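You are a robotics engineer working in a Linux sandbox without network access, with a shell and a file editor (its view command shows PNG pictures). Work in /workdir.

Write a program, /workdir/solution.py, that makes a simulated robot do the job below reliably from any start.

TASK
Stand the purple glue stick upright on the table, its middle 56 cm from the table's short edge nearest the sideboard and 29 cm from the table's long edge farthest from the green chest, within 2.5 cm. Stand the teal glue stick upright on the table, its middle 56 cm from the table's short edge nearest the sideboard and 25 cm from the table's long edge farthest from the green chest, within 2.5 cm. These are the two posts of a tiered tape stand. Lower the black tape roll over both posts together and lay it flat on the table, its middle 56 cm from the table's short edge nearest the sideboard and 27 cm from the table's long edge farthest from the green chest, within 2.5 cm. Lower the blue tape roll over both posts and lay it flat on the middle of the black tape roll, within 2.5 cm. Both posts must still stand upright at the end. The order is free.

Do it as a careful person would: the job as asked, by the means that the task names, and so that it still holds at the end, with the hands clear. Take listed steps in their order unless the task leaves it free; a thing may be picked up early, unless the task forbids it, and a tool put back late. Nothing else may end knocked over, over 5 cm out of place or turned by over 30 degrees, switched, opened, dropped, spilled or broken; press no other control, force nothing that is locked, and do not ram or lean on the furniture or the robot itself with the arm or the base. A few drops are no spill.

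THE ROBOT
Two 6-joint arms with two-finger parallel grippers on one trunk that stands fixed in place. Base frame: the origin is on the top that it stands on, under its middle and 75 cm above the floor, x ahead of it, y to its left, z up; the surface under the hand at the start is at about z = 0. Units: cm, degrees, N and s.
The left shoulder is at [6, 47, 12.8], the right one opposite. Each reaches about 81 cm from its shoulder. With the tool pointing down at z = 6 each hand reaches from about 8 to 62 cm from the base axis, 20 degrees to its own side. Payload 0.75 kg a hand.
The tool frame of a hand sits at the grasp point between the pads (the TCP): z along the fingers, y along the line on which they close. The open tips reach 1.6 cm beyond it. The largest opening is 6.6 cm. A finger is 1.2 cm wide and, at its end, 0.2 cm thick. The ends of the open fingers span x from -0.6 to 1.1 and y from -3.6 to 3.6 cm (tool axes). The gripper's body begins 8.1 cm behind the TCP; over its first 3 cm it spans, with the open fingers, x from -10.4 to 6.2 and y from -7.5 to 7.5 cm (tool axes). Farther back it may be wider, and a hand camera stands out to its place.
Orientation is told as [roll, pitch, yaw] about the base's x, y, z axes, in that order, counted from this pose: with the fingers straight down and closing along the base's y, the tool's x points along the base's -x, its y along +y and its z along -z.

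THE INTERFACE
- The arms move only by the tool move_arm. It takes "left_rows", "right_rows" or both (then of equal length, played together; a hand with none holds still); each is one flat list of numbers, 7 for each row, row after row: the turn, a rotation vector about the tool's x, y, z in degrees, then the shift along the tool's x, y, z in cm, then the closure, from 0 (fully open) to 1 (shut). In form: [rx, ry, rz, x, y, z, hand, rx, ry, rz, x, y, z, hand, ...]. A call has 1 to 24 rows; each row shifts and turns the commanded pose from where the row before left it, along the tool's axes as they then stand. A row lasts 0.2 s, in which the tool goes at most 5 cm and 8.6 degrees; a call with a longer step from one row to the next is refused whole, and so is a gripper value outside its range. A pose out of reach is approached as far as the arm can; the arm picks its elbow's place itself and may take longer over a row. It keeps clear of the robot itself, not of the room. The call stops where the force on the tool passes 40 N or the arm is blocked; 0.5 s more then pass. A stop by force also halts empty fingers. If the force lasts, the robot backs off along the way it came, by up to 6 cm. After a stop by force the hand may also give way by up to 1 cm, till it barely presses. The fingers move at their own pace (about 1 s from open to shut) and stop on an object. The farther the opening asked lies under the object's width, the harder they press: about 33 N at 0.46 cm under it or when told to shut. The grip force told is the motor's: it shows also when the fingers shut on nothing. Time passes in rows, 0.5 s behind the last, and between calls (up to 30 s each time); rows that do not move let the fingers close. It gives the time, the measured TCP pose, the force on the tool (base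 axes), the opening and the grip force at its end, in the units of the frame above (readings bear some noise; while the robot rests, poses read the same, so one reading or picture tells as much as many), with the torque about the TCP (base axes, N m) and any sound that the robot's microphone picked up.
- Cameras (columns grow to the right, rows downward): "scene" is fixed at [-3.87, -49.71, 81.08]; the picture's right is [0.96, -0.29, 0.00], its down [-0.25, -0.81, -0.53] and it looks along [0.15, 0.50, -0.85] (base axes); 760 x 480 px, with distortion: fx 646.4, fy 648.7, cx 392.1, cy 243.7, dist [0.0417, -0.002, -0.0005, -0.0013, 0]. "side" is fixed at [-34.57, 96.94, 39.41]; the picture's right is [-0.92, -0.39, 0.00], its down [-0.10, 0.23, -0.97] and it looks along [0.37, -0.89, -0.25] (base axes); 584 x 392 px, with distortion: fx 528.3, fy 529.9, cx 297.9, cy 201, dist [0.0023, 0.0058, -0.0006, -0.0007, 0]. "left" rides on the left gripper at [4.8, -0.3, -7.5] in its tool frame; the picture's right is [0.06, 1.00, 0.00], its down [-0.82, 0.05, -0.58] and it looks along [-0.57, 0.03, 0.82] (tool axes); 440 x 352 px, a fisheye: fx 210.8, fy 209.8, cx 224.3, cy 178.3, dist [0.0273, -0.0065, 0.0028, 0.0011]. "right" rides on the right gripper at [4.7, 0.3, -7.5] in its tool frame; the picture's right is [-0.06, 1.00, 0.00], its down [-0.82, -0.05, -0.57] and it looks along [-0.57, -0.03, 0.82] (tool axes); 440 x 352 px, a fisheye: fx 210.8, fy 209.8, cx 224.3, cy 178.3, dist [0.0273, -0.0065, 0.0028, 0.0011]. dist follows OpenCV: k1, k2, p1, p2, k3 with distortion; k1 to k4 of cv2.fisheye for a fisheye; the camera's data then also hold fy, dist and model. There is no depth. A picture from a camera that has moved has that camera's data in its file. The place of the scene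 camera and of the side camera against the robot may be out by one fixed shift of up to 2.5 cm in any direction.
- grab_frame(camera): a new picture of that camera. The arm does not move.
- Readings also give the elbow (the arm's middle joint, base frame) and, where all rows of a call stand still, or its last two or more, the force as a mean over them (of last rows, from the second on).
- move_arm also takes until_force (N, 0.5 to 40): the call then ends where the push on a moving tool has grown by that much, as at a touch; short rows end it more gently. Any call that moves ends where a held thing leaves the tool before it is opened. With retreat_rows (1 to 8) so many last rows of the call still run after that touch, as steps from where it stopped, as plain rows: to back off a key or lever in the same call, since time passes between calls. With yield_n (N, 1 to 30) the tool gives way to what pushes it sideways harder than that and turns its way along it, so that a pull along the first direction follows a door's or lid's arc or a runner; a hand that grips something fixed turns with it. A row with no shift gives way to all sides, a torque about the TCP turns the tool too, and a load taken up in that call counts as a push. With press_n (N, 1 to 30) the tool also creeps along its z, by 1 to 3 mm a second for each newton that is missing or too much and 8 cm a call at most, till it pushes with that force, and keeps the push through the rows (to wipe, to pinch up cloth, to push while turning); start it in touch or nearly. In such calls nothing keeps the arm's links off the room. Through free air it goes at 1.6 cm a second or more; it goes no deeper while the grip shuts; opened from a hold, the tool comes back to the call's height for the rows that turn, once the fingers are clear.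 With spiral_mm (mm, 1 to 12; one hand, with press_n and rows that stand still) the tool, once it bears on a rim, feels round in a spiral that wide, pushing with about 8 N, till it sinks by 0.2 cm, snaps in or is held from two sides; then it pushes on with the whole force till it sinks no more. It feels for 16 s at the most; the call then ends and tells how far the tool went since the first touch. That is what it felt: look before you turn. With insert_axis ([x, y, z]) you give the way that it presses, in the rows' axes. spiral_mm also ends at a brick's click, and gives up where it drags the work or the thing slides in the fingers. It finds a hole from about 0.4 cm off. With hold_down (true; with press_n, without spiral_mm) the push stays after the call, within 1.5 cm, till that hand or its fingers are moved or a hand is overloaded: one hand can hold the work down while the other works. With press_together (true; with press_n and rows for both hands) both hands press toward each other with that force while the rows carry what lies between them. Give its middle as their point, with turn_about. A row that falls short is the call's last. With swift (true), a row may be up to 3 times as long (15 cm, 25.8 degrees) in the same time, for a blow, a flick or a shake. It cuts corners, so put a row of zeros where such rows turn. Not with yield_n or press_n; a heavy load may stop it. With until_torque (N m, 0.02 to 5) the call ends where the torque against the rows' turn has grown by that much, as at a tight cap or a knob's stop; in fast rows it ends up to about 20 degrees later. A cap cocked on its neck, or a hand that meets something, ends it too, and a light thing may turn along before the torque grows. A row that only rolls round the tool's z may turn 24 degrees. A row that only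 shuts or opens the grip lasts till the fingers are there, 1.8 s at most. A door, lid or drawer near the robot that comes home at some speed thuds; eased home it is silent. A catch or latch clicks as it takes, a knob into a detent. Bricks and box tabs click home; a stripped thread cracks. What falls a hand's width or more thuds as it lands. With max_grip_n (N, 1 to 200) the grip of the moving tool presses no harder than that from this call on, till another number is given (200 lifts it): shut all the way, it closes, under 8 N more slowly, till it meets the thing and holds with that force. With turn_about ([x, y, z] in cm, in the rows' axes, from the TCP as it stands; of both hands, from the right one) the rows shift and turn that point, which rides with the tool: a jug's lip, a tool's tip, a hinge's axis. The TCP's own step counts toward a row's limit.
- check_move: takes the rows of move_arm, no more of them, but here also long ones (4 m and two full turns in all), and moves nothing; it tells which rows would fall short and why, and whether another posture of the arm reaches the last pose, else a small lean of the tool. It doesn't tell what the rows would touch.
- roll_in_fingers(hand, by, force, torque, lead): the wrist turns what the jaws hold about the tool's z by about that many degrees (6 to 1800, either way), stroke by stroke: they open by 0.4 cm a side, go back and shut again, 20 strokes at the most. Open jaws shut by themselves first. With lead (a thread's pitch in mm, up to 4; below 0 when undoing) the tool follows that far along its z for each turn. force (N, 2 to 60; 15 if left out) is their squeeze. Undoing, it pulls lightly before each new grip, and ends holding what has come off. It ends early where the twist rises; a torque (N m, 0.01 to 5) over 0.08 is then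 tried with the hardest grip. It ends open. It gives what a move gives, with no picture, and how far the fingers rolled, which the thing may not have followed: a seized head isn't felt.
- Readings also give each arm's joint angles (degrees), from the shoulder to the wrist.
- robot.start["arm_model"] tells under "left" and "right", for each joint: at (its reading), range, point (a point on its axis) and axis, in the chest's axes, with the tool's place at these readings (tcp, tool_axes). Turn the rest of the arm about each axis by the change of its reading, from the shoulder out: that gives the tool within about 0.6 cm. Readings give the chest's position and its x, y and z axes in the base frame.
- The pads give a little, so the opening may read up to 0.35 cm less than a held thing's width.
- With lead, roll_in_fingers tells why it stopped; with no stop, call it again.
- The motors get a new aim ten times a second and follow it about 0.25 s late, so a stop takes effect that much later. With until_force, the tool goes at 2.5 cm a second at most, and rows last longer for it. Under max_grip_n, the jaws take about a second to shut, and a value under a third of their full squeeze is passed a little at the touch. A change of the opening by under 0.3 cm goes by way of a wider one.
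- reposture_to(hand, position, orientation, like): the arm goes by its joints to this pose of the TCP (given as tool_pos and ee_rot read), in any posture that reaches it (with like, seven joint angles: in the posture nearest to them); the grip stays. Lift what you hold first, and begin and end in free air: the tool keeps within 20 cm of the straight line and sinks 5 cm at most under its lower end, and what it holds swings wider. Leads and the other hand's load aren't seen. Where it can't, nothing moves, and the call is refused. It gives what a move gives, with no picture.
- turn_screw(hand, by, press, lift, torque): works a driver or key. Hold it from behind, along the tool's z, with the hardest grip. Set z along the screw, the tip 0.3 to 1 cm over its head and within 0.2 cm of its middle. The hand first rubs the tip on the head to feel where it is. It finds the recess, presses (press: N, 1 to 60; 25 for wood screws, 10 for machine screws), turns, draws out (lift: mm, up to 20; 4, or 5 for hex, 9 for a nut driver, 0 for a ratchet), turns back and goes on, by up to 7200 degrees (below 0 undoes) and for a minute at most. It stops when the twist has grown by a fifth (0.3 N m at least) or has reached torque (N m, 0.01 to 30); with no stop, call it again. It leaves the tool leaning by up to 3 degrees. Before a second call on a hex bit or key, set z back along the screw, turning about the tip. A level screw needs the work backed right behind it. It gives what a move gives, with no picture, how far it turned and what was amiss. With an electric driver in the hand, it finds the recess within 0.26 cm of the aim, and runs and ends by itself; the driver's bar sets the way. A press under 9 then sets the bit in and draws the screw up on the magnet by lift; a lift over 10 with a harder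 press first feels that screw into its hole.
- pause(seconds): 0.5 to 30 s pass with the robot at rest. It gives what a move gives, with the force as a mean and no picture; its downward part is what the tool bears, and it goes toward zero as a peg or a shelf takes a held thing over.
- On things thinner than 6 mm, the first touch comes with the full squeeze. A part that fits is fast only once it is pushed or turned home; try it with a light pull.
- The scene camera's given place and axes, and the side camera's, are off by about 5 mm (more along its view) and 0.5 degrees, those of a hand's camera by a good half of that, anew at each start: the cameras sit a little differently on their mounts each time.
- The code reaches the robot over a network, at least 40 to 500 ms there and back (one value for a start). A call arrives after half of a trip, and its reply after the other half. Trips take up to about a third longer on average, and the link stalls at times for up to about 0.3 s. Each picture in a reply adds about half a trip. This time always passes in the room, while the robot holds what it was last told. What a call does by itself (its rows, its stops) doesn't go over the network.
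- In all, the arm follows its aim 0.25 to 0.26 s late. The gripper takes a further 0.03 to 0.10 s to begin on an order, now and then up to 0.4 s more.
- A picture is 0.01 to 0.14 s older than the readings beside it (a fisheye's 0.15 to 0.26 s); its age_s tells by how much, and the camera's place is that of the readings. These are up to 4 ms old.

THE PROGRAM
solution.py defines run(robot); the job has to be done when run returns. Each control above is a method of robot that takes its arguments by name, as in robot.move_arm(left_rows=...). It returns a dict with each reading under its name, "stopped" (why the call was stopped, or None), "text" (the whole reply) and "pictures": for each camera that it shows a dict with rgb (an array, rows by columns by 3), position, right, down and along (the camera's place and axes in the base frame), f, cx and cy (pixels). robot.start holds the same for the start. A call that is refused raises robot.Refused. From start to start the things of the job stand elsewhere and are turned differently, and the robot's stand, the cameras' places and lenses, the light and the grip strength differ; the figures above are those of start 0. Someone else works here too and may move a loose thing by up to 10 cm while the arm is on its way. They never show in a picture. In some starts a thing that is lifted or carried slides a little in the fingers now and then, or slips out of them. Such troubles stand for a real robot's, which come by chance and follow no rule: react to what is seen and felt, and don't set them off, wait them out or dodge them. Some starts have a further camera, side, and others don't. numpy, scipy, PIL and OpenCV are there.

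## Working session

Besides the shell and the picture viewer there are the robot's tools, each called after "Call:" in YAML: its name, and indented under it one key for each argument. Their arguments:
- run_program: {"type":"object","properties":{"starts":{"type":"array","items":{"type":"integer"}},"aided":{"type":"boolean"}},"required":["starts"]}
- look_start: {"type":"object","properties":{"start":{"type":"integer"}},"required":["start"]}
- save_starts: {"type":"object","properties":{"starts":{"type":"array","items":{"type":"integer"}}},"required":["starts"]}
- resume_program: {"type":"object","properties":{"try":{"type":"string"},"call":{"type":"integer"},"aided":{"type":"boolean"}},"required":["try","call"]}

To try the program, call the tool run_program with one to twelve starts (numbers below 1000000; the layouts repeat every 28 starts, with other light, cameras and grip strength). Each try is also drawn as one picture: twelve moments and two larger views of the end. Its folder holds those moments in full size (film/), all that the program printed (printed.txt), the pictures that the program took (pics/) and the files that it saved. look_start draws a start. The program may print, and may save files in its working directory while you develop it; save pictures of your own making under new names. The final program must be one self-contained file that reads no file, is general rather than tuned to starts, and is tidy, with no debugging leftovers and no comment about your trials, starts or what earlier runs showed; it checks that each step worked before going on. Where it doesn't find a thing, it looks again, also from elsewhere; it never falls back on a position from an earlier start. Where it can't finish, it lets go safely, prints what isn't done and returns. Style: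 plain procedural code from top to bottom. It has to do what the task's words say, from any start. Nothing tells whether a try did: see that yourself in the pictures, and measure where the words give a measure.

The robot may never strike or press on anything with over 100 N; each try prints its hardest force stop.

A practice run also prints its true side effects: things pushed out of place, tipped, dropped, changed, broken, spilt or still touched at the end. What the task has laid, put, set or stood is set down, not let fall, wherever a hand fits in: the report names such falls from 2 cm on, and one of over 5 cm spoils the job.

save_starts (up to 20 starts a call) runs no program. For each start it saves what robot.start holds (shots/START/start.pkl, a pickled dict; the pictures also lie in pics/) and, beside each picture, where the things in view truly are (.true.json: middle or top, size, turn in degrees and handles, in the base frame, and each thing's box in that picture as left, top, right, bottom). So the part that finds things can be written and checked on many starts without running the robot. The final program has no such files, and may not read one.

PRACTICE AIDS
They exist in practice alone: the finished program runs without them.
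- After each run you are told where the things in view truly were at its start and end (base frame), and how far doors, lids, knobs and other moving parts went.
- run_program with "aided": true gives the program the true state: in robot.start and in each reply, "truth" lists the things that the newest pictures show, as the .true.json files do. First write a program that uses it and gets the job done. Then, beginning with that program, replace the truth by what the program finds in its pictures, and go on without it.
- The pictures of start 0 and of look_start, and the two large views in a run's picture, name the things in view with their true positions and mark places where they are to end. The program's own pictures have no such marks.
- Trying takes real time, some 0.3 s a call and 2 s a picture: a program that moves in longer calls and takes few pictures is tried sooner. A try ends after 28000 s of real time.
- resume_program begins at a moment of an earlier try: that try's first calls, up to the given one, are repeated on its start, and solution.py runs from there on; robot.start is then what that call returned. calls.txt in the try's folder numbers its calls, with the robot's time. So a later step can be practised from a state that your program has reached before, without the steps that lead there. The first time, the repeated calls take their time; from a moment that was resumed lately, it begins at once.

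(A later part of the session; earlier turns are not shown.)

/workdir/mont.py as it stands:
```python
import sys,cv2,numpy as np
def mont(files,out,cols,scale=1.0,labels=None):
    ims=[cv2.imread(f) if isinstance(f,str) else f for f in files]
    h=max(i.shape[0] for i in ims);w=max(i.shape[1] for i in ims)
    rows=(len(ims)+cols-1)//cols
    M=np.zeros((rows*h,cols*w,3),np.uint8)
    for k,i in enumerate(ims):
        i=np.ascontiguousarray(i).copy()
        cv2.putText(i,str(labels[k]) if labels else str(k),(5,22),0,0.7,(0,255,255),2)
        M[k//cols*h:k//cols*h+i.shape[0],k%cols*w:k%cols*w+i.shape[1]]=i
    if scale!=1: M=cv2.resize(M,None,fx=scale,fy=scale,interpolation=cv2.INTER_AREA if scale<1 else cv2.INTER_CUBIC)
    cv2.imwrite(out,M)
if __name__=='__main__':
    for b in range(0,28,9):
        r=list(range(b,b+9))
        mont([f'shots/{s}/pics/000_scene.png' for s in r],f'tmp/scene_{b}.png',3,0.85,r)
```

Call:
run_program:
  starts: [212,213,214,215,216,217]

```text
start 212: the program ran to its end; ended at 429 s after 322 calls; force stops 0; side effects: none; picture: runs/022_start212/film.png
truly, at the start (base frame, cm): glue stick middle [15.7, -10.8, 4.9], turned -125.0 degrees; work table top [32.6, 19.2, 0.0], turned 90.0 degrees; glue stick middle [20.6, 15.3, 4.9], turned 62.0 degrees; duct tape middle [5.3, -18.7, 2.4], turned 100.0 degrees; masking tape middle [4.5, 18.4, 1.3], turned -158.0 degrees; tub lid middle [32.0, 26.8, 7.4], turned 83.0 degrees; cake pack middle [46.1, 19.7, 3.1], turned 150.0 degrees; ice cream tub middle [32.0, 26.8, 3.8], turned 83.0 degrees; wooden stick middle [48.8, 7.1, 7.0], turned 158.0 degrees; fruit bread pack middle [46.9, 7.7, 3.0], turned -135.0 degrees; rubber stamp middle [37.0, -8.0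, 3.9], turned 100.0 degrees; ink pad middle [35.0, -19.0, 0.8], turned 90.0 degrees; drink sachet middle [55.9, 23.6, 4.8], turned 89.0 degrees; wooden bowl middle [54.0, 14.8, 3.1], turned 90.0 degrees; drink sachet middle [56.0, 23.8, 3.9], turned 86.0 degrees; drink sachet middle [56.1, 23.6, 3.1], turned 92.0 degrees
truly, at the end (base frame, cm): glue stick middle [18.8, -1.6, 4.9], turned -129.0 degrees; work table top [32.6, 19.2, 0.0], turned 90.0 degrees; glue stick middle [15.8, -1.6, 4.9], turned 62.0 degrees; duct tape middle [17.3, -0.5, 2.4], turned 144.0 degrees; masking tape middle [17.3, -0.4, 6.1], turned -161.0 degrees; pressed-flat bag blank middle [50.4, 46.1, 1.2], its own corners [[60.0, 44.8, 1.7], [47.6, 55.3, 1.0], [40.9, 47.5, 0.5], [53.3, 36.9, 1.1]], 100% lying open; pressed-flat bag blank middle [52.6, 45.8, 1.5], its own corners [[61.8, 42.9, 1.9], [51.3, 55.4, 1.5], [43.5, 48.8, 0.9], [53.9, 36.3, 1.4]], 100% lying open; top blank of the fanned pile middle [54.8, 47.6, 1.9], its own corners [[62.2, 42.6, 2.1], [53.7, 54.8, 1.9], [54.2, 56.8, 2.0], [63.4, 43.4, 2.2]], 52% lying open; pressed-flat bag blank middle [55.2, 47.3, 1.8], its own corners [[64.2, 43.9, 2.0], [54.4, 56.9, 1.8], [46.2, 50.7, 1.3], [56.0, 37.7, 1.6]], 100% lying open; pressed-flat bag blank middle [55.4, 45.9, 1.6], its own corners [[64.6, 43.1, 1.8], [54.0, 55.4, 1.6], [46.2, 48.7, 1.0], [56.8, 36.4, 1.3]], 100% lying open; pressed-flat bag blank middle [57.2, 45.9, 1.3], its own corners [[66.7, 44.1, 1.4], [54.7, 55.2, 1.4], [47.8, 47.6, 0.8], [59.7, 36.5, 1.0]], 100% lying open; pressed-flat bag blank middle [58.0, 44.4, 1.1], its own corners [[67.6, 43.7, 1.3], [54.5, 53.4, 1.2], [48.4, 45.1, 0.7], [61.5, 35.4, 0.8]], 100% lying open; plain paper slip middle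 [32.8, 46.6, 0.1], its own corners [[39.0, 39.8, 0.1], [41.1, 50.6, 0.1], [26.6, 53.4, 0.1], [24.5, 42.6, 0.1]], 100% lying open; clear plastic bag middle [31.7, 46.4, 0.8], its own corners [[38.5, 36.3, 0.0], [40.5, 55.2, 0.0], [19.9, 55.8, 0.2], [18.2, 39.5, 0.2]], 100% lying open; plain paper slip middle [31.7, 46.8, 0.1], its own corners [[38.2, 40.3, 0.1], [39.8, 51.2, 0.1], [25.1, 53.3, 0.1], [23.6, 42.4, 0.1]], 100% lying open; plain paper slip middle [30.6, 47.0, 0.0], its own corners [[37.5, 40.9, 0.0], [38.4, 51.8, 0.1], [23.7, 53.1, 0.0], [22.7, 42.2, 0.0]], 100% lying open
truly, parts that move: kitchen scale tare button slides from 0 (shut) to 2 (open) mm: -0 at the start, -0 to -0 on the way, -0 at the end
The tape stand is built.

start 213: the program ran to its end; ended at 466 s after 316 calls; force stops 0; side effects: none; picture: runs/022_start213/film.png
truly, at the start (base frame, cm): glue stick middle [31.0, -14.1, 4.9], turned -17.0 degrees; work table top [32.6, 14.2, 0.0], turned 90.0 degrees; glue stick middle [28.8, -5.1, 4.9], turned 40.0 degrees; duct tape middle [12.7, -22.7, 2.4], turned -153.0 degrees; masking tape middle [2.9, 22.3, 1.3], turned 81.0 degrees; wooden stick middle [48.8, 2.1, 7.0], turned 158.0 degrees; fruit bread pack middle [46.9, 2.7, 3.0], turned -135.0 degrees; rubber stamp middle [37.0, -13.0, 3.9], turned 100.0 degrees; tub lid middle [32.0, 21.8, 7.4], turned 83.0 degrees; cake pack middle [46.1, 14.7, 3.1], turned 150.0 degrees; ice cream tub middle [32.0, 21.8, 3.8], turned 83.0 degrees; wooden bowl middle [54.0, 9.8, 3.1], turned 90.0 degrees; wafer pack middle [54.8, 8.0, 2.0], turned 155.0 degrees; ink pad middle [35.0, -24.0, 0.8], turned 90.0 degrees; drink sachet middle [55.9, 18.6, 4.8],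 turned 89.0 degrees; drink sachet middle [56.0, 18.8, 3.9], turned 86.0 degrees
truly, at the end (base frame, cm): glue stick middle [18.5, -6.6, 4.9], turned -26.0 degrees; work table top [32.6, 14.2, 0.0], turned 90.0 degrees; glue stick middle [15.4, -6.7, 4.9], turned 40.0 degrees; duct tape middle [17.1, -5.5, 2.4], turned -157.0 degrees; masking tape middle [16.8, -5.5, 6.1], turned 132.0 degrees; pressed-flat bag blank middle [50.5, 41.1, 1.2], its own corners [[60.0, 39.7, 1.7], [47.6, 50.3, 1.0], [40.9, 42.4, 0.5], [53.3, 31.9, 1.1]], 100% lying open; pressed-flat bag blank middle [52.6, 40.8, 1.5], its own corners [[61.8, 37.9, 1.9], [51.3, 50.4, 1.5], [43.5, 43.8, 0.9], [53.9, 31.3, 1.4]], 100% lying open; top blank of the fanned pile middle [54.8, 42.6, 1.9], its own corners [[62.3, 37.5, 2.1], [53.8, 49.8, 1.9], [54.2, 51.8, 2.0], [63.4, 38.3, 2.2]], 52% lying open; pressed-flat bag blank middle [55.2, 42.3, 1.8], its own corners [[64.3, 38.9, 2.0], [54.5, 51.9, 1.8], [46.2, 45.7, 1.3], [56.0, 32.7, 1.6]], 100% lying open; index card middle [41.0, -38.0, 0.1], turned 178.0 degrees; pressed-flat bag blank middle [55.4, 40.9, 1.6], its own corners [[64.6, 38.1, 1.8], [54.0, 50.4, 1.6], [46.2, 43.7, 1.0], [56.8, 31.3, 1.3]], 100% lying open; pressed-flat bag blank middle [56.0, 41.5, 1.4], its own corners [[65.5, 39.7, 1.6], [53.6, 50.8, 1.4], [46.6, 43.3, 0.8], [58.4, 32.2, 1.2]], 100% lying open; plain paper slip middle [32.8, 41.6, 0.1], its own corners [[39.0, 34.8, 0.1], [41.1, 45.6, 0.1], [26.6, 48.4, 0.1], [24.5, 37.6, 0.1]], 100% lying open; clear plastic bag middle [31.7, 41.4, 0.8], its own corners [[38.5, 31.2, 0.0], [40.5, 50.2, 0.0], [20.0, 50.7, 0.2], [18.3, 34.5, 0.2]], 100% lying open; plain paper slip middle [31.7, 41.8, 0.1], its own corners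 [[38.3, 35.3, 0.1], [39.8, 46.2, 0.1], [25.1, 48.3, 0.1], [23.6, 37.4, 0.1]], 100% lying open; pressed-flat bag blank middle [57.2, 40.8, 1.3], its own corners [[66.7, 39.1, 1.4], [54.8, 50.1, 1.4], [47.8, 42.6, 0.8], [59.7, 31.5, 1.0]], 100% lying open
truly, parts that move: kitchen scale tare button slides from 0 (shut) to 2 (open) mm: -0 at the start, -0 to -0 on the way, -0 at the end
The tape stand is built.

start 214: the program ran to its end; ended at 534 s after 316 calls; force stops 0; side effects: none; picture: runs/022_start214/film.png
truly, at the start (base frame, cm): glue stick middle [23.5, -7.3, 4.9], turned -171.0 degrees; work table top [32.6, 19.2, 0.0], turned 90.0 degrees; glue stick middle [12.7, 6.6, 4.9], turned 47.0 degrees; duct tape middle [3.1, -21.4, 2.4], turned 98.0 degrees; masking tape middle [11.9, 18.9, 1.3], turned -47.0 degrees; ink pad middle [35.0, -19.0, 0.8], turned 90.0 degrees; rubber stamp middle [37.0, -8.0, 3.9], turned 100.0 degrees; tub lid middle [32.0, 26.8, 7.4], turned 83.0 degrees; wooden stick middle [48.8, 7.1, 7.0], turned 158.0 degrees; fruit bread pack middle [46.9, 7.7, 3.0], turned -135.0 degrees; cake pack middle [46.1, 19.7, 3.1], turned 150.0 degrees; index card middle [41.0, -33.0, 0.1], turned 178.0 degrees; ice cream tub middle [32.0, 26.8, 3.8], turned 83.0 degrees; wooden bowl middle [54.0, 14.8, 3.1], turned 90.0 degrees; wafer pack middle [54.8, 13.0, 2.0], turned 155.0 degrees; drink sachet middle [55.9, 23.6, 4.8], turned 89.0 degrees
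truly, at the end (base frame, cm): glue stick middle [18.4, -1.8, 4.9], turned -172.0 degrees; work table top [32.6, 19.2, 0.0], turned 90.0 degrees; glue stick middle [15.4, -1.7, 4.9], turned 47.0 degrees; duct tape middle [17.1, -0.4, 2.4], turned 102.0 degrees; masking tape middle [17.0, -0.5, 6.1], turned -46.0 degrees; pressed-flat bag blank middle [50.5, 46.1, 1.2], its own corners [[60.0, 44.7, 1.7], [47.6, 55.3, 1.0], [40.9, 47.4, 0.5], [53.3, 36.9, 1.1]], 100% lying open; pressed-flat bag blank middle [52.6, 45.8, 1.5], its own corners [[61.8, 42.9, 1.9], [51.3, 55.4, 1.5], [43.5, 48.8, 0.9], [53.9, 36.3, 1.4]], 100% lying open; top blank of the fanned pile middle [54.8, 47.6, 1.9], its own corners [[62.3, 42.5, 2.1], [53.8, 54.8, 1.9], [54.2, 56.8, 2.0], [63.4, 43.3, 2.2]], 52% lying open; pressed-flat bag blank middle [55.2, 47.3, 1.8], its own corners [[64.3, 43.9, 2.0], [54.5, 56.9, 1.8], [46.2, 50.7, 1.3], [56.0, 37.7, 1.6]], 100% lying open; pressed-flat bag blank middle [55.4, 45.9, 1.6], its own corners [[64.6, 43.1, 1.8], [54.0, 55.4, 1.6], [46.2, 48.7, 1.0], [56.8, 36.3, 1.3]], 100% lying open; pressed-flat bag blank middle [56.0, 46.5, 1.4], its own corners [[65.5, 44.7, 1.6], [53.6, 55.8, 1.4], [46.6, 48.3, 0.8], [58.4, 37.2, 1.2]], 100% lying open; pressed-flat bag blank middle [57.2, 45.8, 1.3], its own corners [[66.7, 44.1, 1.4], [54.8, 55.1, 1.4], [47.8, 47.6, 0.8], [59.7, 36.5, 1.0]], 100% lying open; plain paper slip middle [32.8, 46.6, 0.1], its own corners [[39.0, 39.8, 0.1], [41.1, 50.6, 0.1], [26.6, 53.4, 0.1], [24.5, 42.6, 0.1]], 100% lying open; clear plastic bag middle [31.7, 46.4, 0.8], its own corners [[38.5, 36.2, 0.0], [40.5, 55.2, 0.0], [20.0, 55.7, 0.2], [18.3, 39.5, 0.2]], 100% lying open; pressed-flat bag blank middle [58.0, 44.4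, 1.1], its own corners [[67.6, 43.7, 1.3], [54.5, 53.3, 1.2], [48.4, 45.0, 0.7], [61.5, 35.4, 0.8]], 100% lying open; plain paper slip middle [31.7, 46.8, 0.1], its own corners [[38.3, 40.3, 0.1], [39.8, 51.2, 0.1], [25.1, 53.3, 0.1], [23.6, 42.4, 0.1]], 100% lying open
truly, parts that move: kitchen scale tare button slides from 0 (shut) to 2 (open) mm: -0 at the start, -0 to -0 on the way, -0 at the end
The tape stand is built.

start 215: the program ran to its end; ended at 407 s after 314 calls; force stops 0; side effects: none; picture: runs/022_start215/film.png
truly, at the start (base frame, cm): glue stick middle [23.1, -11.2, 4.9], turned 107.0 degrees; work table top [32.6, 14.2, 0.0], turned 90.0 degrees; glue stick middle [22.2, 3.6, 4.9], turned -57.0 degrees; duct tape middle [9.9, -18.7, 2.4], turned -49.0 degrees; masking tape middle [7.0, 24.9, 1.3], turned -107.0 degrees; tub lid middle [32.0, 21.8, 7.4], turned 83.0 degrees; wooden stick middle [48.8, 2.1, 7.0], turned 158.0 degrees; fruit bread pack middle [46.9, 2.7, 3.0], turned -135.0 degrees; cake pack middle [46.1, 14.7, 3.1], turned 150.0 degrees; ice cream tub middle [32.0, 21.8, 3.8], turned 83.0 degrees; rubber stamp middle [37.0, -13.0, 3.9], turned 100.0 degrees; ink pad middle [35.0, -24.0, 0.8], turned 90.0 degrees; wooden bowl middle [54.0, 9.8, 3.1], turned 90.0 degrees; wafer pack middle [54.8, 8.0, 2.0], turned 155.0 degrees; drink sachet middle [55.9, 18.6, 4.8], turned 89.0 degrees; drink sachet middle [56.0, 18.8, 3.9], turned 86.0 degrees
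truly, at the end (base frame, cm): glue stick middle [18.7, -6.5, 4.9], turned 107.0 degrees; work table top [32.6, 14.2, 0.0], turned 90.0 degrees; glue stick middle [15.6, -6.5, 4.9], turned -57.0 degrees; duct tape middle [17.1, -5.2, 2.4], turned -35.0 degrees; masking tape middle [17.1, -5.2, 6.1], turned -63.0 degrees; pressed-flat bag blank middle [50.4, 41.1, 1.2], its own corners [[60.0, 39.8, 1.7], [47.6, 50.3, 1.0], [40.9, 42.5, 0.5], [53.3, 31.9, 1.1]], 100% lying open; pressed-flat bag blank middle [52.6, 40.8, 1.5], its own corners [[61.8, 37.9, 1.9], [51.3, 50.4, 1.5], [43.5, 43.8, 0.9], [53.9, 31.3, 1.4]], 100% lying open; top blank of the fanned pile middle [54.8, 42.6, 1.9], its own corners [[62.2, 37.6, 2.1], [53.7, 49.8, 1.9], [54.2, 51.8, 2.0], [63.4, 38.4, 2.2]], 52% lying open; pressed-flat bag blank middle [55.2, 42.3, 1.8], its own corners [[64.2, 38.9, 2.0], [54.4, 51.9, 1.8], [46.2, 45.7, 1.3], [56.0, 32.7, 1.6]], 100% lying open; pressed-flat bag blank middle [55.4, 40.9, 1.6], its own corners [[64.6, 38.1, 1.8], [54.0, 50.4, 1.6], [46.2, 43.7, 1.0], [56.8, 31.4, 1.3]], 100% lying open; index card middle [41.0, -38.0, 0.1], turned 178.0 degrees; pressed-flat bag blank middle [57.2, 40.9, 1.3], its own corners [[66.7, 39.1, 1.4], [54.7, 50.2, 1.4], [47.8, 42.6, 0.8], [59.7, 31.5, 1.0]], 100% lying open; plain paper slip middle [32.8, 41.6, 0.1], its own corners [[39.0, 34.8, 0.1], [41.1, 45.6, 0.1], [26.6, 48.4, 0.1], [24.5, 37.6, 0.1]], 100% lying open; clear plastic bag middle [31.7, 41.4, 0.8], its own corners [[38.5, 31.3, 0.0], [40.5, 50.2, 0.0], [19.9, 50.8, 0.2], [18.2, 34.5, 0.2]], 100% lying open; plain paper slip middle [31.7, 41.8, 0.1], its own corners [[38.2, 35.3, 0.1], [39.8, 46.2, 0.1], [25.1, 48.3, 0.1], [23.6, 37.4, 0.1]], 100%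 lying open; pressed-flat bag blank middle [58.0, 39.4, 1.1], its own corners [[67.6, 38.7, 1.3], [54.5, 48.4, 1.2], [48.4, 40.1, 0.7], [61.5, 30.4, 0.8]], 100% lying open
truly, parts that move: kitchen scale tare button slides from 0 (shut) to 2 (open) mm: -0 at the start, -0 to -0 on the way, -0 at the end
The tape stand is built.

start 216: the program ran to its end; ended at 496 s after 314 calls; force stops 0; side effects: none; picture: runs/022_start216/film.png
truly, at the start (base frame, cm): glue stick middle [23.9, -18.4, 4.9], turned 13.0 degrees; work table top [32.6, 19.2, 0.0], turned 90.0 degrees; glue stick middle [18.3, 9.4, 4.9], turned 20.0 degrees; duct tape middle [13.3, -19.0, 2.4], turned 155.0 degrees; masking tape middle [9.8, 26.4, 1.3], turned 139.0 degrees; tub lid middle [32.0, 26.8, 7.4], turned 83.0 degrees; wooden stick middle [48.8, 7.1, 7.0], turned 158.0 degrees; fruit bread pack middle [46.9, 7.7, 3.0], turned -135.0 degrees; rubber stamp middle [37.0, -8.0, 3.9], turned 100.0 degrees; cake pack middle [46.1, 19.7, 3.1], turned 150.0 degrees; ink pad middle [35.0, -19.0, 0.8], turned 90.0 degrees; ice cream tub middle [32.0, 26.8, 3.8], turned 83.0 degrees; wooden bowl middle [54.0, 14.8, 3.1], turned 90.0 degrees; wafer pack middle [54.8, 13.0, 2.0], turned 155.0 degrees; drink sachet middle [55.9, 23.6, 4.8], turned 89.0 degrees; drink sachet middle [56.0, 23.8, 3.9], turned 86.0 degrees
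truly, at the end (base frame, cm): glue stick middle [18.7, -1.5, 4.9], turned 13.0 degrees; work table top [32.6, 19.2, 0.0], turned 90.0 degrees; glue stick middle [15.7, -1.5, 4.9], turned 20.0 degrees; duct tape middle [17.4, -0.4, 2.4], turned 157.0 degrees; masking tape middle [17.2, -0.5, 6.1], turned -175.0 degrees; pressed-flat bag blank middle [50.4, 46.1, 1.2], its own corners [[60.0, 44.8, 1.7], [47.6, 55.3, 1.0], [40.9, 47.5, 0.5], [53.3, 36.9, 1.1]], 100% lying open; pressed-flat bag blank middle [52.6, 45.8, 1.5], its own corners [[61.8, 42.9, 1.9], [51.3, 55.4, 1.5], [43.5, 48.8, 0.9], [53.9, 36.3, 1.4]], 100% lying open; top blank of the fanned pile middle [54.8, 47.6, 1.9], its own corners [[62.2, 42.6, 2.1], [53.7, 54.8, 1.9], [54.2, 56.8, 2.0], [63.4, 43.4, 2.2]], 52% lying open; pressed-flat bag blank middle [55.2, 47.3, 1.8], its own corners [[64.2, 43.9, 2.0], [54.4, 56.9, 1.8], [46.2, 50.7, 1.3], [56.0, 37.7, 1.6]], 100% lying open; pressed-flat bag blank middle [55.4, 45.9, 1.6], its own corners [[64.6, 43.1, 1.8], [54.0, 55.4, 1.6], [46.2, 48.7, 1.0], [56.8, 36.4, 1.3]], 100% lying open; pressed-flat bag blank middle [57.2, 45.9, 1.3], its own corners [[66.7, 44.1, 1.4], [54.7, 55.2, 1.4], [47.8, 47.6, 0.8], [59.7, 36.5, 1.0]], 100% lying open; plain paper slip middle [32.8, 46.6, 0.1], its own corners [[39.0, 39.8, 0.1], [41.1, 50.6, 0.1], [26.6, 53.4, 0.1], [24.5, 42.6, 0.1]], 100% lying open; clear plastic bag middle [31.7, 46.4, 0.8], its own corners [[38.5, 36.3, 0.0], [40.5, 55.2, 0.0], [19.9, 55.8, 0.2], [18.2, 39.5, 0.2]], 100% lying open; pressed-flat bag blank middle [58.0, 44.4, 1.1], its own corners [[67.6, 43.7, 1.3], [54.5, 53.4, 1.2], [48.4, 45.1, 0.7], [61.5, 35.4, 0.8]], 100% lying open; plain paper slip middle [31.7, 46.8, 0.1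], its own corners [[38.2, 40.3, 0.1], [39.8, 51.2, 0.1], [25.1, 53.3, 0.1], [23.6, 42.4, 0.1]], 100% lying open; plain paper slip middle [30.6, 47.0, 0.0], its own corners [[37.5, 40.9, 0.0], [38.4, 51.8, 0.1], [23.7, 53.1, 0.0], [22.7, 42.2, 0.0]], 100% lying open
truly, parts that move: kitchen scale tare button slides from 0 (shut) to 2 (open) mm: -0 at the start, -0 to -0 on the way, -0 at the end
The tape stand is built.

start 217: the program ran to its end; ended at 463 s after 318 calls; force stops 0; side effects: none; picture: runs/022_start217/film.png
truly, at the start (base frame, cm): glue stick middle [28.0, -6.8, 4.9], turned -155.0 degrees; work table top [32.6, 14.2, 0.0], turned 90.0 degrees; glue stick middle [22.1, 1.6, 4.9], turned 116.0 degrees; duct tape middle [5.0, -22.6, 2.4], turned -20.0 degrees; masking tape middle [4.3, 14.8, 1.3], turned -22.0 degrees; wooden stick middle [48.8, 2.1, 7.0], turned 158.0 degrees; tub lid middle [32.0, 21.8, 7.4], turned 83.0 degrees; fruit bread pack middle [46.9, 2.7, 3.0], turned -135.0 degrees; cake pack middle [46.1, 14.7, 3.1], turned 150.0 degrees; ice cream tub middle [32.0, 21.8, 3.8], turned 83.0 degrees; rubber stamp middle [37.0, -13.0, 3.9], turned 100.0 degrees; index card middle [41.0, -38.0, 0.1], turned 178.0 degrees; wooden bowl middle [54.0, 9.8, 3.1], turned 90.0 degrees; wafer pack middle [54.8, 8.0, 2.0], turned 155.0 degrees; drink sachet middle [55.9, 18.6, 4.8], turned 89.0 degrees; drink sachet middle [56.0, 18.8, 3.9], turned 86.0 degrees
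truly, at the end (base frame, cm): glue stick middle [18.6, -6.5, 4.9], turned -154.0 degrees; work table top [32.6, 14.2, 0.0], turned 90.0 degrees; glue stick middle [15.7, -6.4, 4.9], turned 116.0 degrees; duct tape middle [17.3, -5.3, 2.4], turned -17.0 degrees; masking tape middle [17.3, -5.2, 6.1], turned -19.0 degrees; pressed-flat bag blank middle [50.5, 41.1, 1.2], its own corners [[60.0, 39.7, 1.7], [47.6, 50.3, 1.0], [40.9, 42.4, 0.5], [53.3, 31.9, 1.1]], 100% lying open; pressed-flat bag blank middle [52.6, 40.8, 1.5], its own corners [[61.8, 37.9, 1.9], [51.3, 50.4, 1.5], [43.5, 43.8, 0.9], [53.9, 31.3, 1.4]], 100% lying open; top blank of the fanned pile middle [54.8, 42.6, 1.9], its own corners [[62.3, 37.5, 2.1], [53.8, 49.8, 1.9], [54.2, 51.8, 2.0], [63.4, 38.3, 2.2]], 52% lying open; pressed-flat bag blank middle [55.2, 42.3, 1.8], its own corners [[64.3, 38.9, 2.0], [54.5, 51.9, 1.8], [46.2, 45.7, 1.3], [56.0, 32.7, 1.6]], 100% lying open; pressed-flat bag blank middle [55.4, 40.9, 1.6], its own corners [[64.6, 38.1, 1.8], [54.0, 50.4, 1.6], [46.2, 43.7, 1.0], [56.8, 31.3, 1.3]], 100% lying open; index card middle [41.0, -38.0, 0.1], turned 178.0 degrees; pressed-flat bag blank middle [57.2, 40.8, 1.3], its own corners [[66.7, 39.1, 1.4], [54.8, 50.1, 1.4], [47.8, 42.6, 0.8], [59.7, 31.5, 1.0]], 100% lying open; plain paper slip middle [32.8, 41.6, 0.1], its own corners [[39.0, 34.8, 0.1], [41.1, 45.6, 0.1], [26.6, 48.4, 0.1], [24.5, 37.6, 0.1]], 100% lying open; clear plastic bag middle [31.7, 41.4, 0.8], its own corners [[38.5, 31.2, 0.0], [40.5, 50.2, 0.0], [20.0, 50.7, 0.2], [18.3, 34.5, 0.2]], 100% lying open; pressed-flat bag blank middle [58.0, 39.4, 1.1], its own corners [[67.6, 38.7, 1.3], [54.5, 48.3, 1.2], [48.4, 40.0, 0.7], [61.5, 30.4, 0.8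]], 100% lying open; plain paper slip middle [31.7, 41.8, 0.1], its own corners [[38.3, 35.3, 0.1], [39.8, 46.2, 0.1], [25.1, 48.3, 0.1], [23.6, 37.4, 0.1]], 100% lying open
truly, parts that move: kitchen scale tare button slides from 0 (shut) to 2 (open) mm: -0 at the start, -0 to -0 on the way, -0 at the end
The tape stand is built.
```

Call:
run_program:
  starts: [218,219,220,221,222,223]

```text
start 218: the program ran to its end; ended at 524 s after 372 calls; force stops 0; side effects: none; picture: runs/023_start218/film.png
truly, at the start (base frame, cm): glue stick middle [18.4, -19.4, 4.9], turned -92.0 degrees; work table top [32.6, 14.2, 0.0], turned 90.0 degrees; glue stick middle [30.0, -0.5, 4.9], turned 103.0 degrees; duct tape middle [11.7, -31.0, 2.4], turned -153.0 degrees; masking tape middle [9.7, 13.6, 1.3], turned 27.0 degrees; rubber stamp middle [37.0, -13.0, 3.9], turned 100.0 degrees; index card middle [41.0, -38.0, 0.1], turned 178.0 degrees; wooden stick middle [48.8, 2.1, 7.0], turned 158.0 degrees; fruit bread pack middle [46.9, 2.7, 3.0], turned -135.0 degrees; tub lid middle [32.0, 21.8, 7.4], turned 83.0 degrees; packing box middle [26.0, -49.0, 2.5], turned 92.0 degrees; ink pad middle [35.0, -24.0, 0.8], turned 90.0 degrees; cake pack middle [46.1, 14.7, 3.1], turned 150.0 degrees; ice cream tub middle [32.0, 21.8, 3.8], turned 83.0 degrees; kitchen scale middle [61.0, -49.0, 0.9], turned 94.0 degrees; wafer pack middle [54.8, 8.0, 2.0], turned 155.0 degrees
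truly, at the end (base frame, cm): glue stick middle [18.5, -6.7, 4.9], turned -92.0 degrees; work table top [32.6, 14.2, 0.0], turned 90.0 degrees; glue stick middle [15.5, -6.6, 4.9], turned 103.0 degrees; duct tape middle [17.0, -5.7, 2.4], turned -155.0 degrees; masking tape middle [17.1, -5.6, 6.1], turned 25.0 degrees; pressed-flat bag blank middle [50.5, 41.1, 1.2], its own corners [[60.0, 39.7, 1.7], [47.6, 50.3, 1.0], [40.9, 42.4, 0.5], [53.3, 31.9, 1.1]], 100% lying open; pressed-flat bag blank middle [52.6, 40.8, 1.5], its own corners [[61.8, 37.9, 1.9], [51.3, 50.4, 1.5], [43.5, 43.8, 0.9], [53.9, 31.3, 1.4]], 100% lying open; top blank of the fanned pile middle [54.8, 42.6, 1.9], its own corners [[62.3, 37.5, 2.1], [53.8, 49.8, 1.9], [54.2, 51.8, 2.0], [63.4, 38.3, 2.2]], 52% lying open; pressed-flat bag blank middle [55.2, 42.3, 1.8], its own corners [[64.3, 38.9, 2.0], [54.5, 51.9, 1.8], [46.2, 45.7, 1.3], [56.0, 32.7, 1.6]], 100% lying open; pressed-flat bag blank middle [55.4, 40.9, 1.6], its own corners [[64.6, 38.1, 1.8], [54.0, 50.4, 1.6], [46.2, 43.7, 1.0], [56.8, 31.3, 1.3]], 100% lying open; index card middle [41.0, -38.0, 0.1], turned 178.0 degrees; pressed-flat bag blank middle [56.0, 41.5, 1.4], its own corners [[65.5, 39.7, 1.6], [53.6, 50.8, 1.4], [46.6, 43.3, 0.8], [58.4, 32.2, 1.2]], 100% lying open; plain paper slip middle [32.8, 41.6, 0.1], its own corners [[39.0, 34.8, 0.1], [41.1, 45.6, 0.1], [26.6, 48.4, 0.1], [24.5, 37.6, 0.1]], 100% lying open; clear plastic bag middle [31.7, 41.4, 0.8], its own corners [[38.5, 31.2, 0.0], [40.5, 50.2, 0.0], [20.0, 50.7, 0.2], [18.3, 34.5, 0.2]], 100% lying open; pressed-flat bag blank middle [57.2, 40.8, 1.3], its own corners [[66.7, 39.1, 1.4], [54.8, 50.1, 1.4], [47.8, 42.6, 0.8], [59.7, 31.5, 1.0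]], 100% lying open; plain paper slip middle [31.7, 41.8, 0.1], its own corners [[38.3, 35.3, 0.1], [39.8, 46.2, 0.1], [25.1, 48.3, 0.1], [23.6, 37.4, 0.1]], 100% lying open
truly, parts that move: kitchen scale tare button slides from 0 (shut) to 2 (open) mm: -0 at the start, -0 to -0 on the way, -0 at the end
Looking again: the black tape roll isn't where it was
The tape stand is built.

start 219: the program ran to its end; ended at 518 s after 316 calls; force stops 0; side effects: none; picture: runs/023_start219/film.png
truly, at the start (base frame, cm): glue stick middle [20.1, -10.6, 4.9], turned -30.0 degrees; work table top [32.6, 19.2, 0.0], turned 90.0 degrees; glue stick middle [29.2, 7.2, 4.9], turned 81.0 degrees; duct tape middle [4.2, -22.3, 2.4], turned -158.0 degrees; masking tape middle [3.1, 19.8, 1.3], turned -56.0 degrees; tub lid middle [32.0, 26.8, 7.4], turned 83.0 degrees; wooden stick middle [48.8, 7.1, 7.0], turned 158.0 degrees; ice cream tub middle [32.0, 26.8, 3.8], turned 83.0 degrees; cake pack middle [46.1, 19.7, 3.1], turned 150.0 degrees; fruit bread pack middle [46.9, 7.7, 3.0], turned -135.0 degrees; rubber stamp middle [37.0, -8.0, 3.9], turned 100.0 degrees; ink pad middle [35.0, -19.0, 0.8], turned 90.0 degrees; wooden bowl middle [54.0, 14.8, 3.1], turned 90.0 degrees; wafer pack middle [54.8, 13.0, 2.0], turned 155.0 degrees; drink sachet middle [55.9, 23.6, 4.8], turned 89.0 degrees; drink sachet middle [56.0, 23.8, 3.9], turned 86.0 degrees
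truly, at the end (base frame, cm): glue stick middle [18.6, -1.4, 4.9], turned -29.0 degrees; work table top [32.6, 19.2, 0.0], turned 90.0 degrees; glue stick middle [15.6, -1.4, 4.9], turned 66.0 degrees; duct tape middle [17.2, -0.1, 2.4], turned -160.0 degrees; masking tape middle [17.1, -0.4, 6.1], turned -56.0 degrees; pressed-flat bag blank middle [50.4, 46.1, 1.2], its own corners [[60.0, 44.8, 1.7], [47.6, 55.3, 1.0], [40.9, 47.5, 0.5], [53.3, 36.9, 1.1]], 100% lying open; pressed-flat bag blank middle [52.6, 45.8, 1.5], its own corners [[61.8, 42.9, 1.9], [51.3, 55.4, 1.5], [43.5, 48.8, 0.9], [53.9, 36.3, 1.4]], 100% lying open; top blank of the fanned pile middle [54.8, 47.6, 1.9], its own corners [[62.2, 42.6, 2.1], [53.7, 54.8, 1.9], [54.2, 56.8, 2.0], [63.4, 43.4, 2.2]], 52% lying open; pressed-flat bag blank middle [55.2, 47.3, 1.8], its own corners [[64.2, 43.9, 2.0], [54.4, 56.9, 1.8], [46.2, 50.7, 1.3], [56.0, 37.7, 1.6]], 100% lying open; pressed-flat bag blank middle [55.4, 45.9, 1.6], its own corners [[64.6, 43.1, 1.8], [54.0, 55.4, 1.6], [46.2, 48.7, 1.0], [56.8, 36.4, 1.3]], 100% lying open; pressed-flat bag blank middle [56.0, 46.5, 1.4], its own corners [[65.4, 44.7, 1.6], [53.6, 55.9, 1.4], [46.5, 48.4, 0.8], [58.4, 37.2, 1.2]], 100% lying open; pressed-flat bag blank middle [57.2, 45.9, 1.3], its own corners [[66.7, 44.1, 1.4], [54.7, 55.2, 1.4], [47.8, 47.6, 0.8], [59.7, 36.5, 1.0]], 100% lying open; plain paper slip middle [32.8, 46.6, 0.1], its own corners [[39.0, 39.8, 0.1], [41.1, 50.6, 0.1], [26.6, 53.4, 0.1], [24.5, 42.6, 0.1]], 100% lying open; clear plastic bag middle [31.7, 46.4, 0.8], its own corners [[38.5, 36.3, 0.0], [40.5, 55.2, 0.0], [19.9, 55.8, 0.2], [18.2, 39.5, 0.2]], 100% lying open; pressed-flat bag blank middle [58.0, 44.4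, 1.1], its own corners [[67.6, 43.7, 1.3], [54.5, 53.4, 1.2], [48.4, 45.1, 0.7], [61.5, 35.4, 0.8]], 100% lying open; pressed-flat bag blank middle [58.8, 45.8, 1.1], its own corners [[68.3, 44.3, 1.2], [56.0, 55.0, 1.2], [49.3, 47.2, 0.7], [61.6, 36.6, 0.7]], 100% lying open
truly, parts that move: kitchen scale tare button slides from 0 (shut) to 2 (open) mm: -0 at the start, -0 to -0 on the way, -0 at the end
The tape stand is built.

start 220: the program ran to its end; ended at 579 s after 366 calls; force stops 0; side effects: none; picture: runs/023_start220/film.png
truly, at the start (base frame, cm): glue stick middle [24.6, -21.3, 4.9], turned -11.0 degrees; work table top [32.6, 14.2, 0.0], turned 90.0 degrees; glue stick middle [24.7, 6.2, 4.9], turned -163.0 degrees; duct tape middle [12.3, -17.9, 2.4], turned -11.0 degrees; masking tape middle [6.2, 23.2, 1.3], turned 9.0 degrees; wooden stick middle [48.8, 2.1, 7.0], turned 158.0 degrees; fruit bread pack middle [46.9, 2.7, 3.0], turned -135.0 degrees; tub lid middle [32.0, 21.8, 7.4], turned 83.0 degrees; ink pad middle [35.0, -24.0, 0.8], turned 90.0 degrees; index card middle [41.0, -38.0, 0.1], turned 178.0 degrees; cake pack middle [46.1, 14.7, 3.1], turned 150.0 degrees; ice cream tub middle [32.0, 21.8, 3.8], turned 83.0 degrees; rubber stamp middle [37.0, -13.0, 3.9], turned 100.0 degrees; wooden bowl middle [54.0, 9.8, 3.1], turned 90.0 degrees; wafer pack middle [54.8, 8.0, 2.0], turned 155.0 degrees; drink sachet middle [55.9, 18.6, 4.8], turned 89.0 degrees
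truly, at the end (base frame, cm): glue stick middle [18.7, -6.4, 4.9], turned 4.0 degrees; work table top [32.6, 14.2, 0.0], turned 90.0 degrees; glue stick middle [15.6, -6.3, 4.9], turned -163.0 degrees; duct tape middle [17.1, -5.2, 2.4], turned 5.0 degrees; masking tape middle [17.1, -5.3, 6.1], turned 19.0 degrees; pressed-flat bag blank middle [50.5, 41.1, 1.2], its own corners [[60.0, 39.7, 1.7], [47.6, 50.3, 1.0], [40.9, 42.4, 0.5], [53.3, 31.9, 1.1]], 100% lying open; pressed-flat bag blank middle [52.6, 40.8, 1.5], its own corners [[61.8, 37.9, 1.9], [51.3, 50.4, 1.5], [43.5, 43.8, 0.9], [53.9, 31.3, 1.4]], 100% lying open; top blank of the fanned pile middle [54.8, 42.6, 1.9], its own corners [[62.3, 37.5, 2.1], [53.8, 49.8, 1.9], [54.2, 51.8, 2.0], [63.4, 38.3, 2.2]], 52% lying open; pressed-flat bag blank middle [55.2, 42.3, 1.8], its own corners [[64.3, 38.9, 2.0], [54.5, 51.9, 1.8], [46.2, 45.7, 1.3], [56.0, 32.7, 1.6]], 100% lying open; pressed-flat bag blank middle [55.4, 40.9, 1.6], its own corners [[64.6, 38.1, 1.8], [54.0, 50.4, 1.6], [46.2, 43.7, 1.0], [56.8, 31.3, 1.3]], 100% lying open; index card middle [41.0, -38.0, 0.1], turned 178.0 degrees; pressed-flat bag blank middle [57.2, 40.8, 1.3], its own corners [[66.7, 39.1, 1.4], [54.8, 50.1, 1.4], [47.8, 42.6, 0.8], [59.7, 31.5, 1.0]], 100% lying open; plain paper slip middle [32.8, 41.6, 0.1], its own corners [[39.0, 34.8, 0.1], [41.1, 45.6, 0.1], [26.6, 48.4, 0.1], [24.5, 37.6, 0.1]], 100% lying open; clear plastic bag middle [31.7, 41.4, 0.8], its own corners [[38.5, 31.2, 0.0], [40.5, 50.2, 0.0], [20.0, 50.7, 0.2], [18.3, 34.5, 0.2]], 100% lying open; plain paper slip middle [31.7, 41.8, 0.1], its own corners [[38.3, 35.3, 0.1], [39.8, 46.2, 0.1], [25.1, 48.3, 0.1], [23.6, 37.4, 0.1]], 100% lying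 open; pressed-flat bag blank middle [58.0, 39.4, 1.1], its own corners [[67.6, 38.7, 1.3], [54.5, 48.3, 1.2], [48.4, 40.0, 0.7], [61.5, 30.4, 0.8]], 100% lying open
truly, parts that move: kitchen scale tare button slides from 0 (shut) to 2 (open) mm: -0 at the start, -0 to -0 on the way, -0 at the end
The tape stand is built.

start 221: the program ran to its end; ended at 613 s after 386 calls; force stops 0; side effects: none; picture: runs/023_start221/film.png
truly, at the start (base frame, cm): glue stick middle [14.4, -13.6, 4.9], turned 31.0 degrees; work table top [32.6, 19.2, 0.0], turned 90.0 degrees; glue stick middle [28.2, 1.2, 4.9], turned -174.0 degrees; duct tape middle [19.1, -26.2, 2.4], turned -88.0 degrees; masking tape middle [14.0, 26.3, 1.3], turned 22.0 degrees; wooden stick middle [48.8, 7.1, 7.0], turned 158.0 degrees; tub lid middle [32.0, 26.8, 7.4], turned 83.0 degrees; fruit bread pack middle [46.9, 7.7, 3.0], turned -135.0 degrees; cake pack middle [46.1, 19.7, 3.1], turned 150.0 degrees; ice cream tub middle [32.0, 26.8, 3.8], turned 83.0 degrees; rubber stamp middle [37.0, -8.0, 3.9], turned 100.0 degrees; ink pad middle [35.0, -19.0, 0.8], turned 90.0 degrees; wooden bowl middle [54.0, 14.8, 3.1], turned 90.0 degrees; wafer pack middle [54.8, 13.0, 2.0], turned 155.0 degrees; drink sachet middle [55.9, 23.6, 4.8], turned 89.0 degrees; drink sachet middle [56.0, 23.8, 3.9], turned 86.0 degrees
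truly, at the end (base frame, cm): glue stick middle [18.6, -1.7, 4.9], turned 1.0 degrees; work table top [32.6, 19.2, 0.0], turned 90.0 degrees; glue stick middle [15.6, -1.6, 4.9], turned -174.0 degrees; duct tape middle [17.3, -0.5, 2.4], turned -86.0 degrees; masking tape middle [17.2, -0.6, 6.1], turned -79.0 degrees; pressed-flat bag blank middle [50.5, 46.1, 1.2], its own corners [[60.0, 44.7, 1.7], [47.6, 55.3, 1.0], [40.9, 47.4, 0.5], [53.3, 36.9, 1.1]], 100% lying open; pressed-flat bag blank middle [52.6, 45.8, 1.5], its own corners [[61.8, 42.9, 1.9], [51.3, 55.4, 1.5], [43.5, 48.8, 0.9], [53.9, 36.3, 1.4]], 100% lying open; top blank of the fanned pile middle [54.8, 47.6, 1.9], its own corners [[62.3, 42.5, 2.1], [53.8, 54.8, 1.9], [54.2, 56.8, 2.0], [63.4, 43.3, 2.2]], 52% lying open; pressed-flat bag blank middle [55.2, 47.3, 1.8], its own corners [[64.3, 43.9, 2.0], [54.5, 56.9, 1.8], [46.2, 50.7, 1.3], [56.0, 37.7, 1.6]], 100% lying open; pressed-flat bag blank middle [55.4, 45.9, 1.6], its own corners [[64.6, 43.1, 1.8], [54.0, 55.4, 1.6], [46.2, 48.7, 1.0], [56.8, 36.3, 1.3]], 100% lying open; pressed-flat bag blank middle [57.2, 45.8, 1.3], its own corners [[66.7, 44.1, 1.4], [54.8, 55.1, 1.4], [47.8, 47.6, 0.8], [59.7, 36.5, 1.0]], 100% lying open; pressed-flat bag blank middle [58.0, 44.4, 1.1], its own corners [[67.6, 43.7, 1.3], [54.5, 53.3, 1.2], [48.4, 45.0, 0.7], [61.5, 35.4, 0.8]], 100% lying open; plain paper slip middle [32.8, 46.6, 0.1], its own corners [[39.0, 39.8, 0.1], [41.1, 50.6, 0.1], [26.6, 53.4, 0.1], [24.5, 42.6, 0.1]], 100% lying open; clear plastic bag middle [31.7, 46.4, 0.8], its own corners [[38.5, 36.2, 0.0], [40.5, 55.2, 0.0], [20.0, 55.7, 0.2], [18.3, 39.5, 0.2]], 100% lying open; plain paper slip middle [31.7, 46.8, 0.1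], its own corners [[38.3, 40.3, 0.1], [39.8, 51.2, 0.1], [25.1, 53.3, 0.1], [23.6, 42.4, 0.1]], 100% lying open; plain paper slip middle [30.6, 47.0, 0.0], its own corners [[37.5, 40.9, 0.0], [38.4, 51.8, 0.1], [23.7, 53.1, 0.0], [22.7, 42.2, 0.0]], 100% lying open
truly, parts that move: kitchen scale tare button slides from 0 (shut) to 2 (open) mm: -0 at the start, -0 to -0 on the way, -0 at the end
Looking again: the black tape roll isn't where it was
The tape stand is built.

start 222: the program ran to its end; ended at 477 s after 314 calls; force stops 0; side effects: none; picture: runs/023_start222/film.png
truly, at the start (base frame, cm): glue stick middle [17.0, -34.2, 4.9], turned -110.0 degrees; work table top [32.6, 9.2, 0.0], turned 90.0 degrees; glue stick middle [17.3, -1.8, 4.9], turned 32.0 degrees; duct tape middle [15.2, -24.8, 2.4], turned 6.0 degrees; masking tape middle [10.7, 25.1, 1.3], turned 174.0 degrees; tub lid middle [32.0, 16.8, 7.4], turned 83.0 degrees; wooden stick middle [48.8, -2.9, 7.0], turned 158.0 degrees; fruit bread pack middle [46.9, -2.3, 3.0], turned -135.0 degrees; ice cream tub middle [32.0, 16.8, 3.8], turned 83.0 degrees; ink pad middle [35.0, -29.0, 0.8], turned 90.0 degrees; rubber stamp middle [37.0, -18.0, 3.9], turned 100.0 degrees; cake pack middle [46.1, 9.7, 3.1], turned 150.0 degrees; index card middle [41.0, -43.0, 0.1], turned 178.0 degrees; wooden bowl middle [54.0, 4.8, 3.1], turned 90.0 degrees; wafer pack middle [54.8, 3.0, 2.0], turned 155.0 degrees; packing box middle [26.0, -54.0, 2.5], turned 92.0 degrees
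truly, at the end (base frame, cm): glue stick middle [18.5, -11.2, 4.9], turned -154.0 degrees; work table top [32.6, 9.2, 0.0], turned 90.0 degrees; glue stick middle [15.5, -11.1, 4.9], turned -1.0 degrees; duct tape middle [17.0, -10.0, 2.4], turned 7.0 degrees; masking tape middle [17.1, -10.0, 6.1], turned -137.0 degrees; index card middle [41.0, -43.0, 0.1], turned 178.0 degrees; pressed-flat bag blank middle [50.4, 36.1, 1.2], its own corners [[60.0, 34.8, 1.7], [47.6, 45.3, 1.0], [40.9, 37.5, 0.5], [53.3, 26.9, 1.1]], 100% lying open; top bag of the finished pile middle [49.8, 59.2, 2.1], its own corners [[56.4, 52.5, 1.8], [53.2, 68.5, 2.2], [43.1, 66.5, 2.2], [46.3, 50.5, 1.7]], 100% lying open; top blank of the fanned pile middle [54.8, 37.6, 1.9], its own corners [[62.2, 32.6, 2.1], [53.7, 44.8, 1.9], [54.2, 46.8, 2.0], [63.4, 33.4, 2.2]], 52% lying open; pressed-flat bag blank middle [52.6, 35.8, 1.5], its own corners [[61.8, 32.9, 1.9], [51.3, 45.4, 1.5], [43.5, 38.8, 0.9], [53.9, 26.3, 1.4]], 100% lying open; pressed-flat bag blank middle [55.2, 37.3, 1.8], its own corners [[64.2, 33.9, 2.0], [54.4, 46.9, 1.8], [46.2, 40.7, 1.3], [56.0, 27.7, 1.6]], 100% lying open; pressed-flat bag blank middle [55.4, 35.9, 1.6], its own corners [[64.6, 33.1, 1.8], [54.0, 45.4, 1.6], [46.2, 38.7, 1.0], [56.8, 26.4, 1.3]], 100% lying open; pressed-flat bag blank middle [57.2, 35.9, 1.3], its own corners [[66.7, 34.1, 1.4], [54.8, 45.2, 1.4], [47.8, 37.6, 0.8], [59.7, 26.5, 1.0]], 100% lying open; plain paper slip middle [32.8, 36.6, 0.1], its own corners [[39.0, 29.8, 0.1], [41.1, 40.6, 0.1], [26.6, 43.4, 0.1], [24.5, 32.6, 0.1]], 100% lying open; clear plastic bag middle [31.7, 36.4, 0.8], its own corners [[38.5, 26.3, 0.0], [40.5, 45.2, 0.0], [19.9, 45.8, 0.2], [18.2, 29.5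, 0.2]], 100% lying open; plain paper slip middle [31.7, 36.8, 0.1], its own corners [[38.2, 30.3, 0.1], [39.8, 41.2, 0.1], [25.1, 43.3, 0.1], [23.6, 32.4, 0.1]], 100% lying open
truly, parts that move: kitchen scale tare button slides from 0 (shut) to 2 (open) mm: -0 at the start, -0 to -0 on the way, -0 at the end
The tape stand is built.

start 223: the program ran to its end; ended at 589 s after 415 calls; force stops 0; side effects: none; picture: runs/023_start223/film.png
truly, at the start (base frame, cm): glue stick middle [31.1, -8.9, 4.9], turned 129.0 degrees; work table top [32.6, 14.2, 0.0], turned 90.0 degrees; glue stick middle [20.9, 5.4, 4.9], turned 62.0 degrees; duct tape middle [13.0, -27.4, 2.4], turned 107.0 degrees; masking tape middle [5.3, 18.3, 1.3], turned -16.0 degrees; wooden stick middle [48.8, 2.1, 7.0], turned 158.0 degrees; tub lid middle [32.0, 21.8, 7.4], turned 83.0 degrees; fruit bread pack middle [46.9, 2.7, 3.0], turned -135.0 degrees; cake pack middle [46.1, 14.7, 3.1], turned 150.0 degrees; ice cream tub middle [32.0, 21.8, 3.8], turned 83.0 degrees; rubber stamp middle [37.0, -13.0, 3.9], turned 100.0 degrees; wooden bowl middle [54.0, 9.8, 3.1], turned 90.0 degrees; wafer pack middle [54.8, 8.0, 2.0], turned 155.0 degrees; ink pad middle [35.0, -24.0, 0.8], turned 90.0 degrees; drink sachet middle [55.9, 18.6, 4.8], turned 89.0 degrees; drink sachet middle [56.0, 18.8, 3.9], turned 86.0 degrees
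truly, at the end (base frame, cm): glue stick middle [18.7, -6.6, 4.9], turned 129.0 degrees; work table top [32.6, 14.2, 0.0], turned 90.0 degrees; glue stick middle [15.6, -6.6, 4.9], turned 67.0 degrees; duct tape middle [17.3, -5.4, 2.4], turned 106.0 degrees; masking tape middle [17.3, -5.5, 6.1], turned -8.0 degrees; pressed-flat bag blank middle [50.4, 41.1, 1.2], its own corners [[60.0, 39.8, 1.7], [47.6, 50.3, 1.0], [40.9, 42.5, 0.5], [53.3, 31.9, 1.1]], 100% lying open; pressed-flat bag blank middle [52.6, 40.8, 1.5], its own corners [[61.8, 37.9, 1.9], [51.3, 50.4, 1.5], [43.5, 43.8, 0.9], [53.9, 31.3, 1.4]], 100% lying open; top blank of the fanned pile middle [54.8, 42.6, 1.9], its own corners [[62.2, 37.6, 2.1], [53.7, 49.8, 1.9], [54.2, 51.8, 2.0], [63.4, 38.4, 2.2]], 52% lying open; index card middle [41.0, -38.0, 0.1], turned 178.0 degrees; pressed-flat bag blank middle [55.2, 42.3, 1.8], its own corners [[64.2, 38.9, 2.0], [54.4, 51.9, 1.8], [46.2, 45.7, 1.3], [56.0, 32.7, 1.6]], 100% lying open; pressed-flat bag blank middle [55.4, 40.9, 1.6], its own corners [[64.6, 38.1, 1.8], [54.0, 50.4, 1.6], [46.2, 43.7, 1.0], [56.8, 31.4, 1.3]], 100% lying open; pressed-flat bag blank middle [56.0, 41.5, 1.4], its own corners [[65.4, 39.7, 1.6], [53.6, 50.9, 1.4], [46.5, 43.4, 0.8], [58.4, 32.2, 1.2]], 100% lying open; plain paper slip middle [32.8, 41.6, 0.1], its own corners [[39.0, 34.8, 0.1], [41.1, 45.6, 0.1], [26.6, 48.4, 0.1], [24.5, 37.6, 0.1]], 100% lying open; clear plastic bag middle [31.7, 41.4, 0.8], its own corners [[38.5, 31.3, 0.0], [40.5, 50.2, 0.0], [19.9, 50.8, 0.2], [18.2, 34.5, 0.2]], 100% lying open; pressed-flat bag blank middle [57.2, 40.9, 1.3], its own corners [[66.7, 39.1, 1.4], [54.7, 50.2, 1.4], [47.8, 42.6, 0.8], [59.7, 31.5, 1.0]],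 100% lying open; plain paper slip middle [31.7, 41.8, 0.1], its own corners [[38.2, 35.3, 0.1], [39.8, 46.2, 0.1], [25.1, 48.3, 0.1], [23.6, 37.4, 0.1]], 100% lying open
truly, parts that move: kitchen scale tare button slides from 0 (shut) to 2 (open) mm: -0 at the start, -0 to -0 on the way, -0 at the end
Looking again: the black tape roll isn't where it was
The tape stand is built.
```

```bash
cd /workdir; python3 - <<'E'
import glob,cv2
from mont import mont
ims=[];lab=[]
for d in sorted(glob.glob('runs/022_*')+glob.glob('runs/023_*')):
    f=sorted(glob.glob(d+'/film/*.png'))[-1]; im=cv2.imread(f); ims.append(im); lab.append(d[-3:])
print(ims[0].shape)
mont([cv2.resize(i,(480,int(480*i.shape[0]/i.shape[1])),interpolation=cv2.INTER_AREA) for i in ims],'tmp/a.png',3,1.0,lab)
E
```

```text
(400, 640, 3)
```

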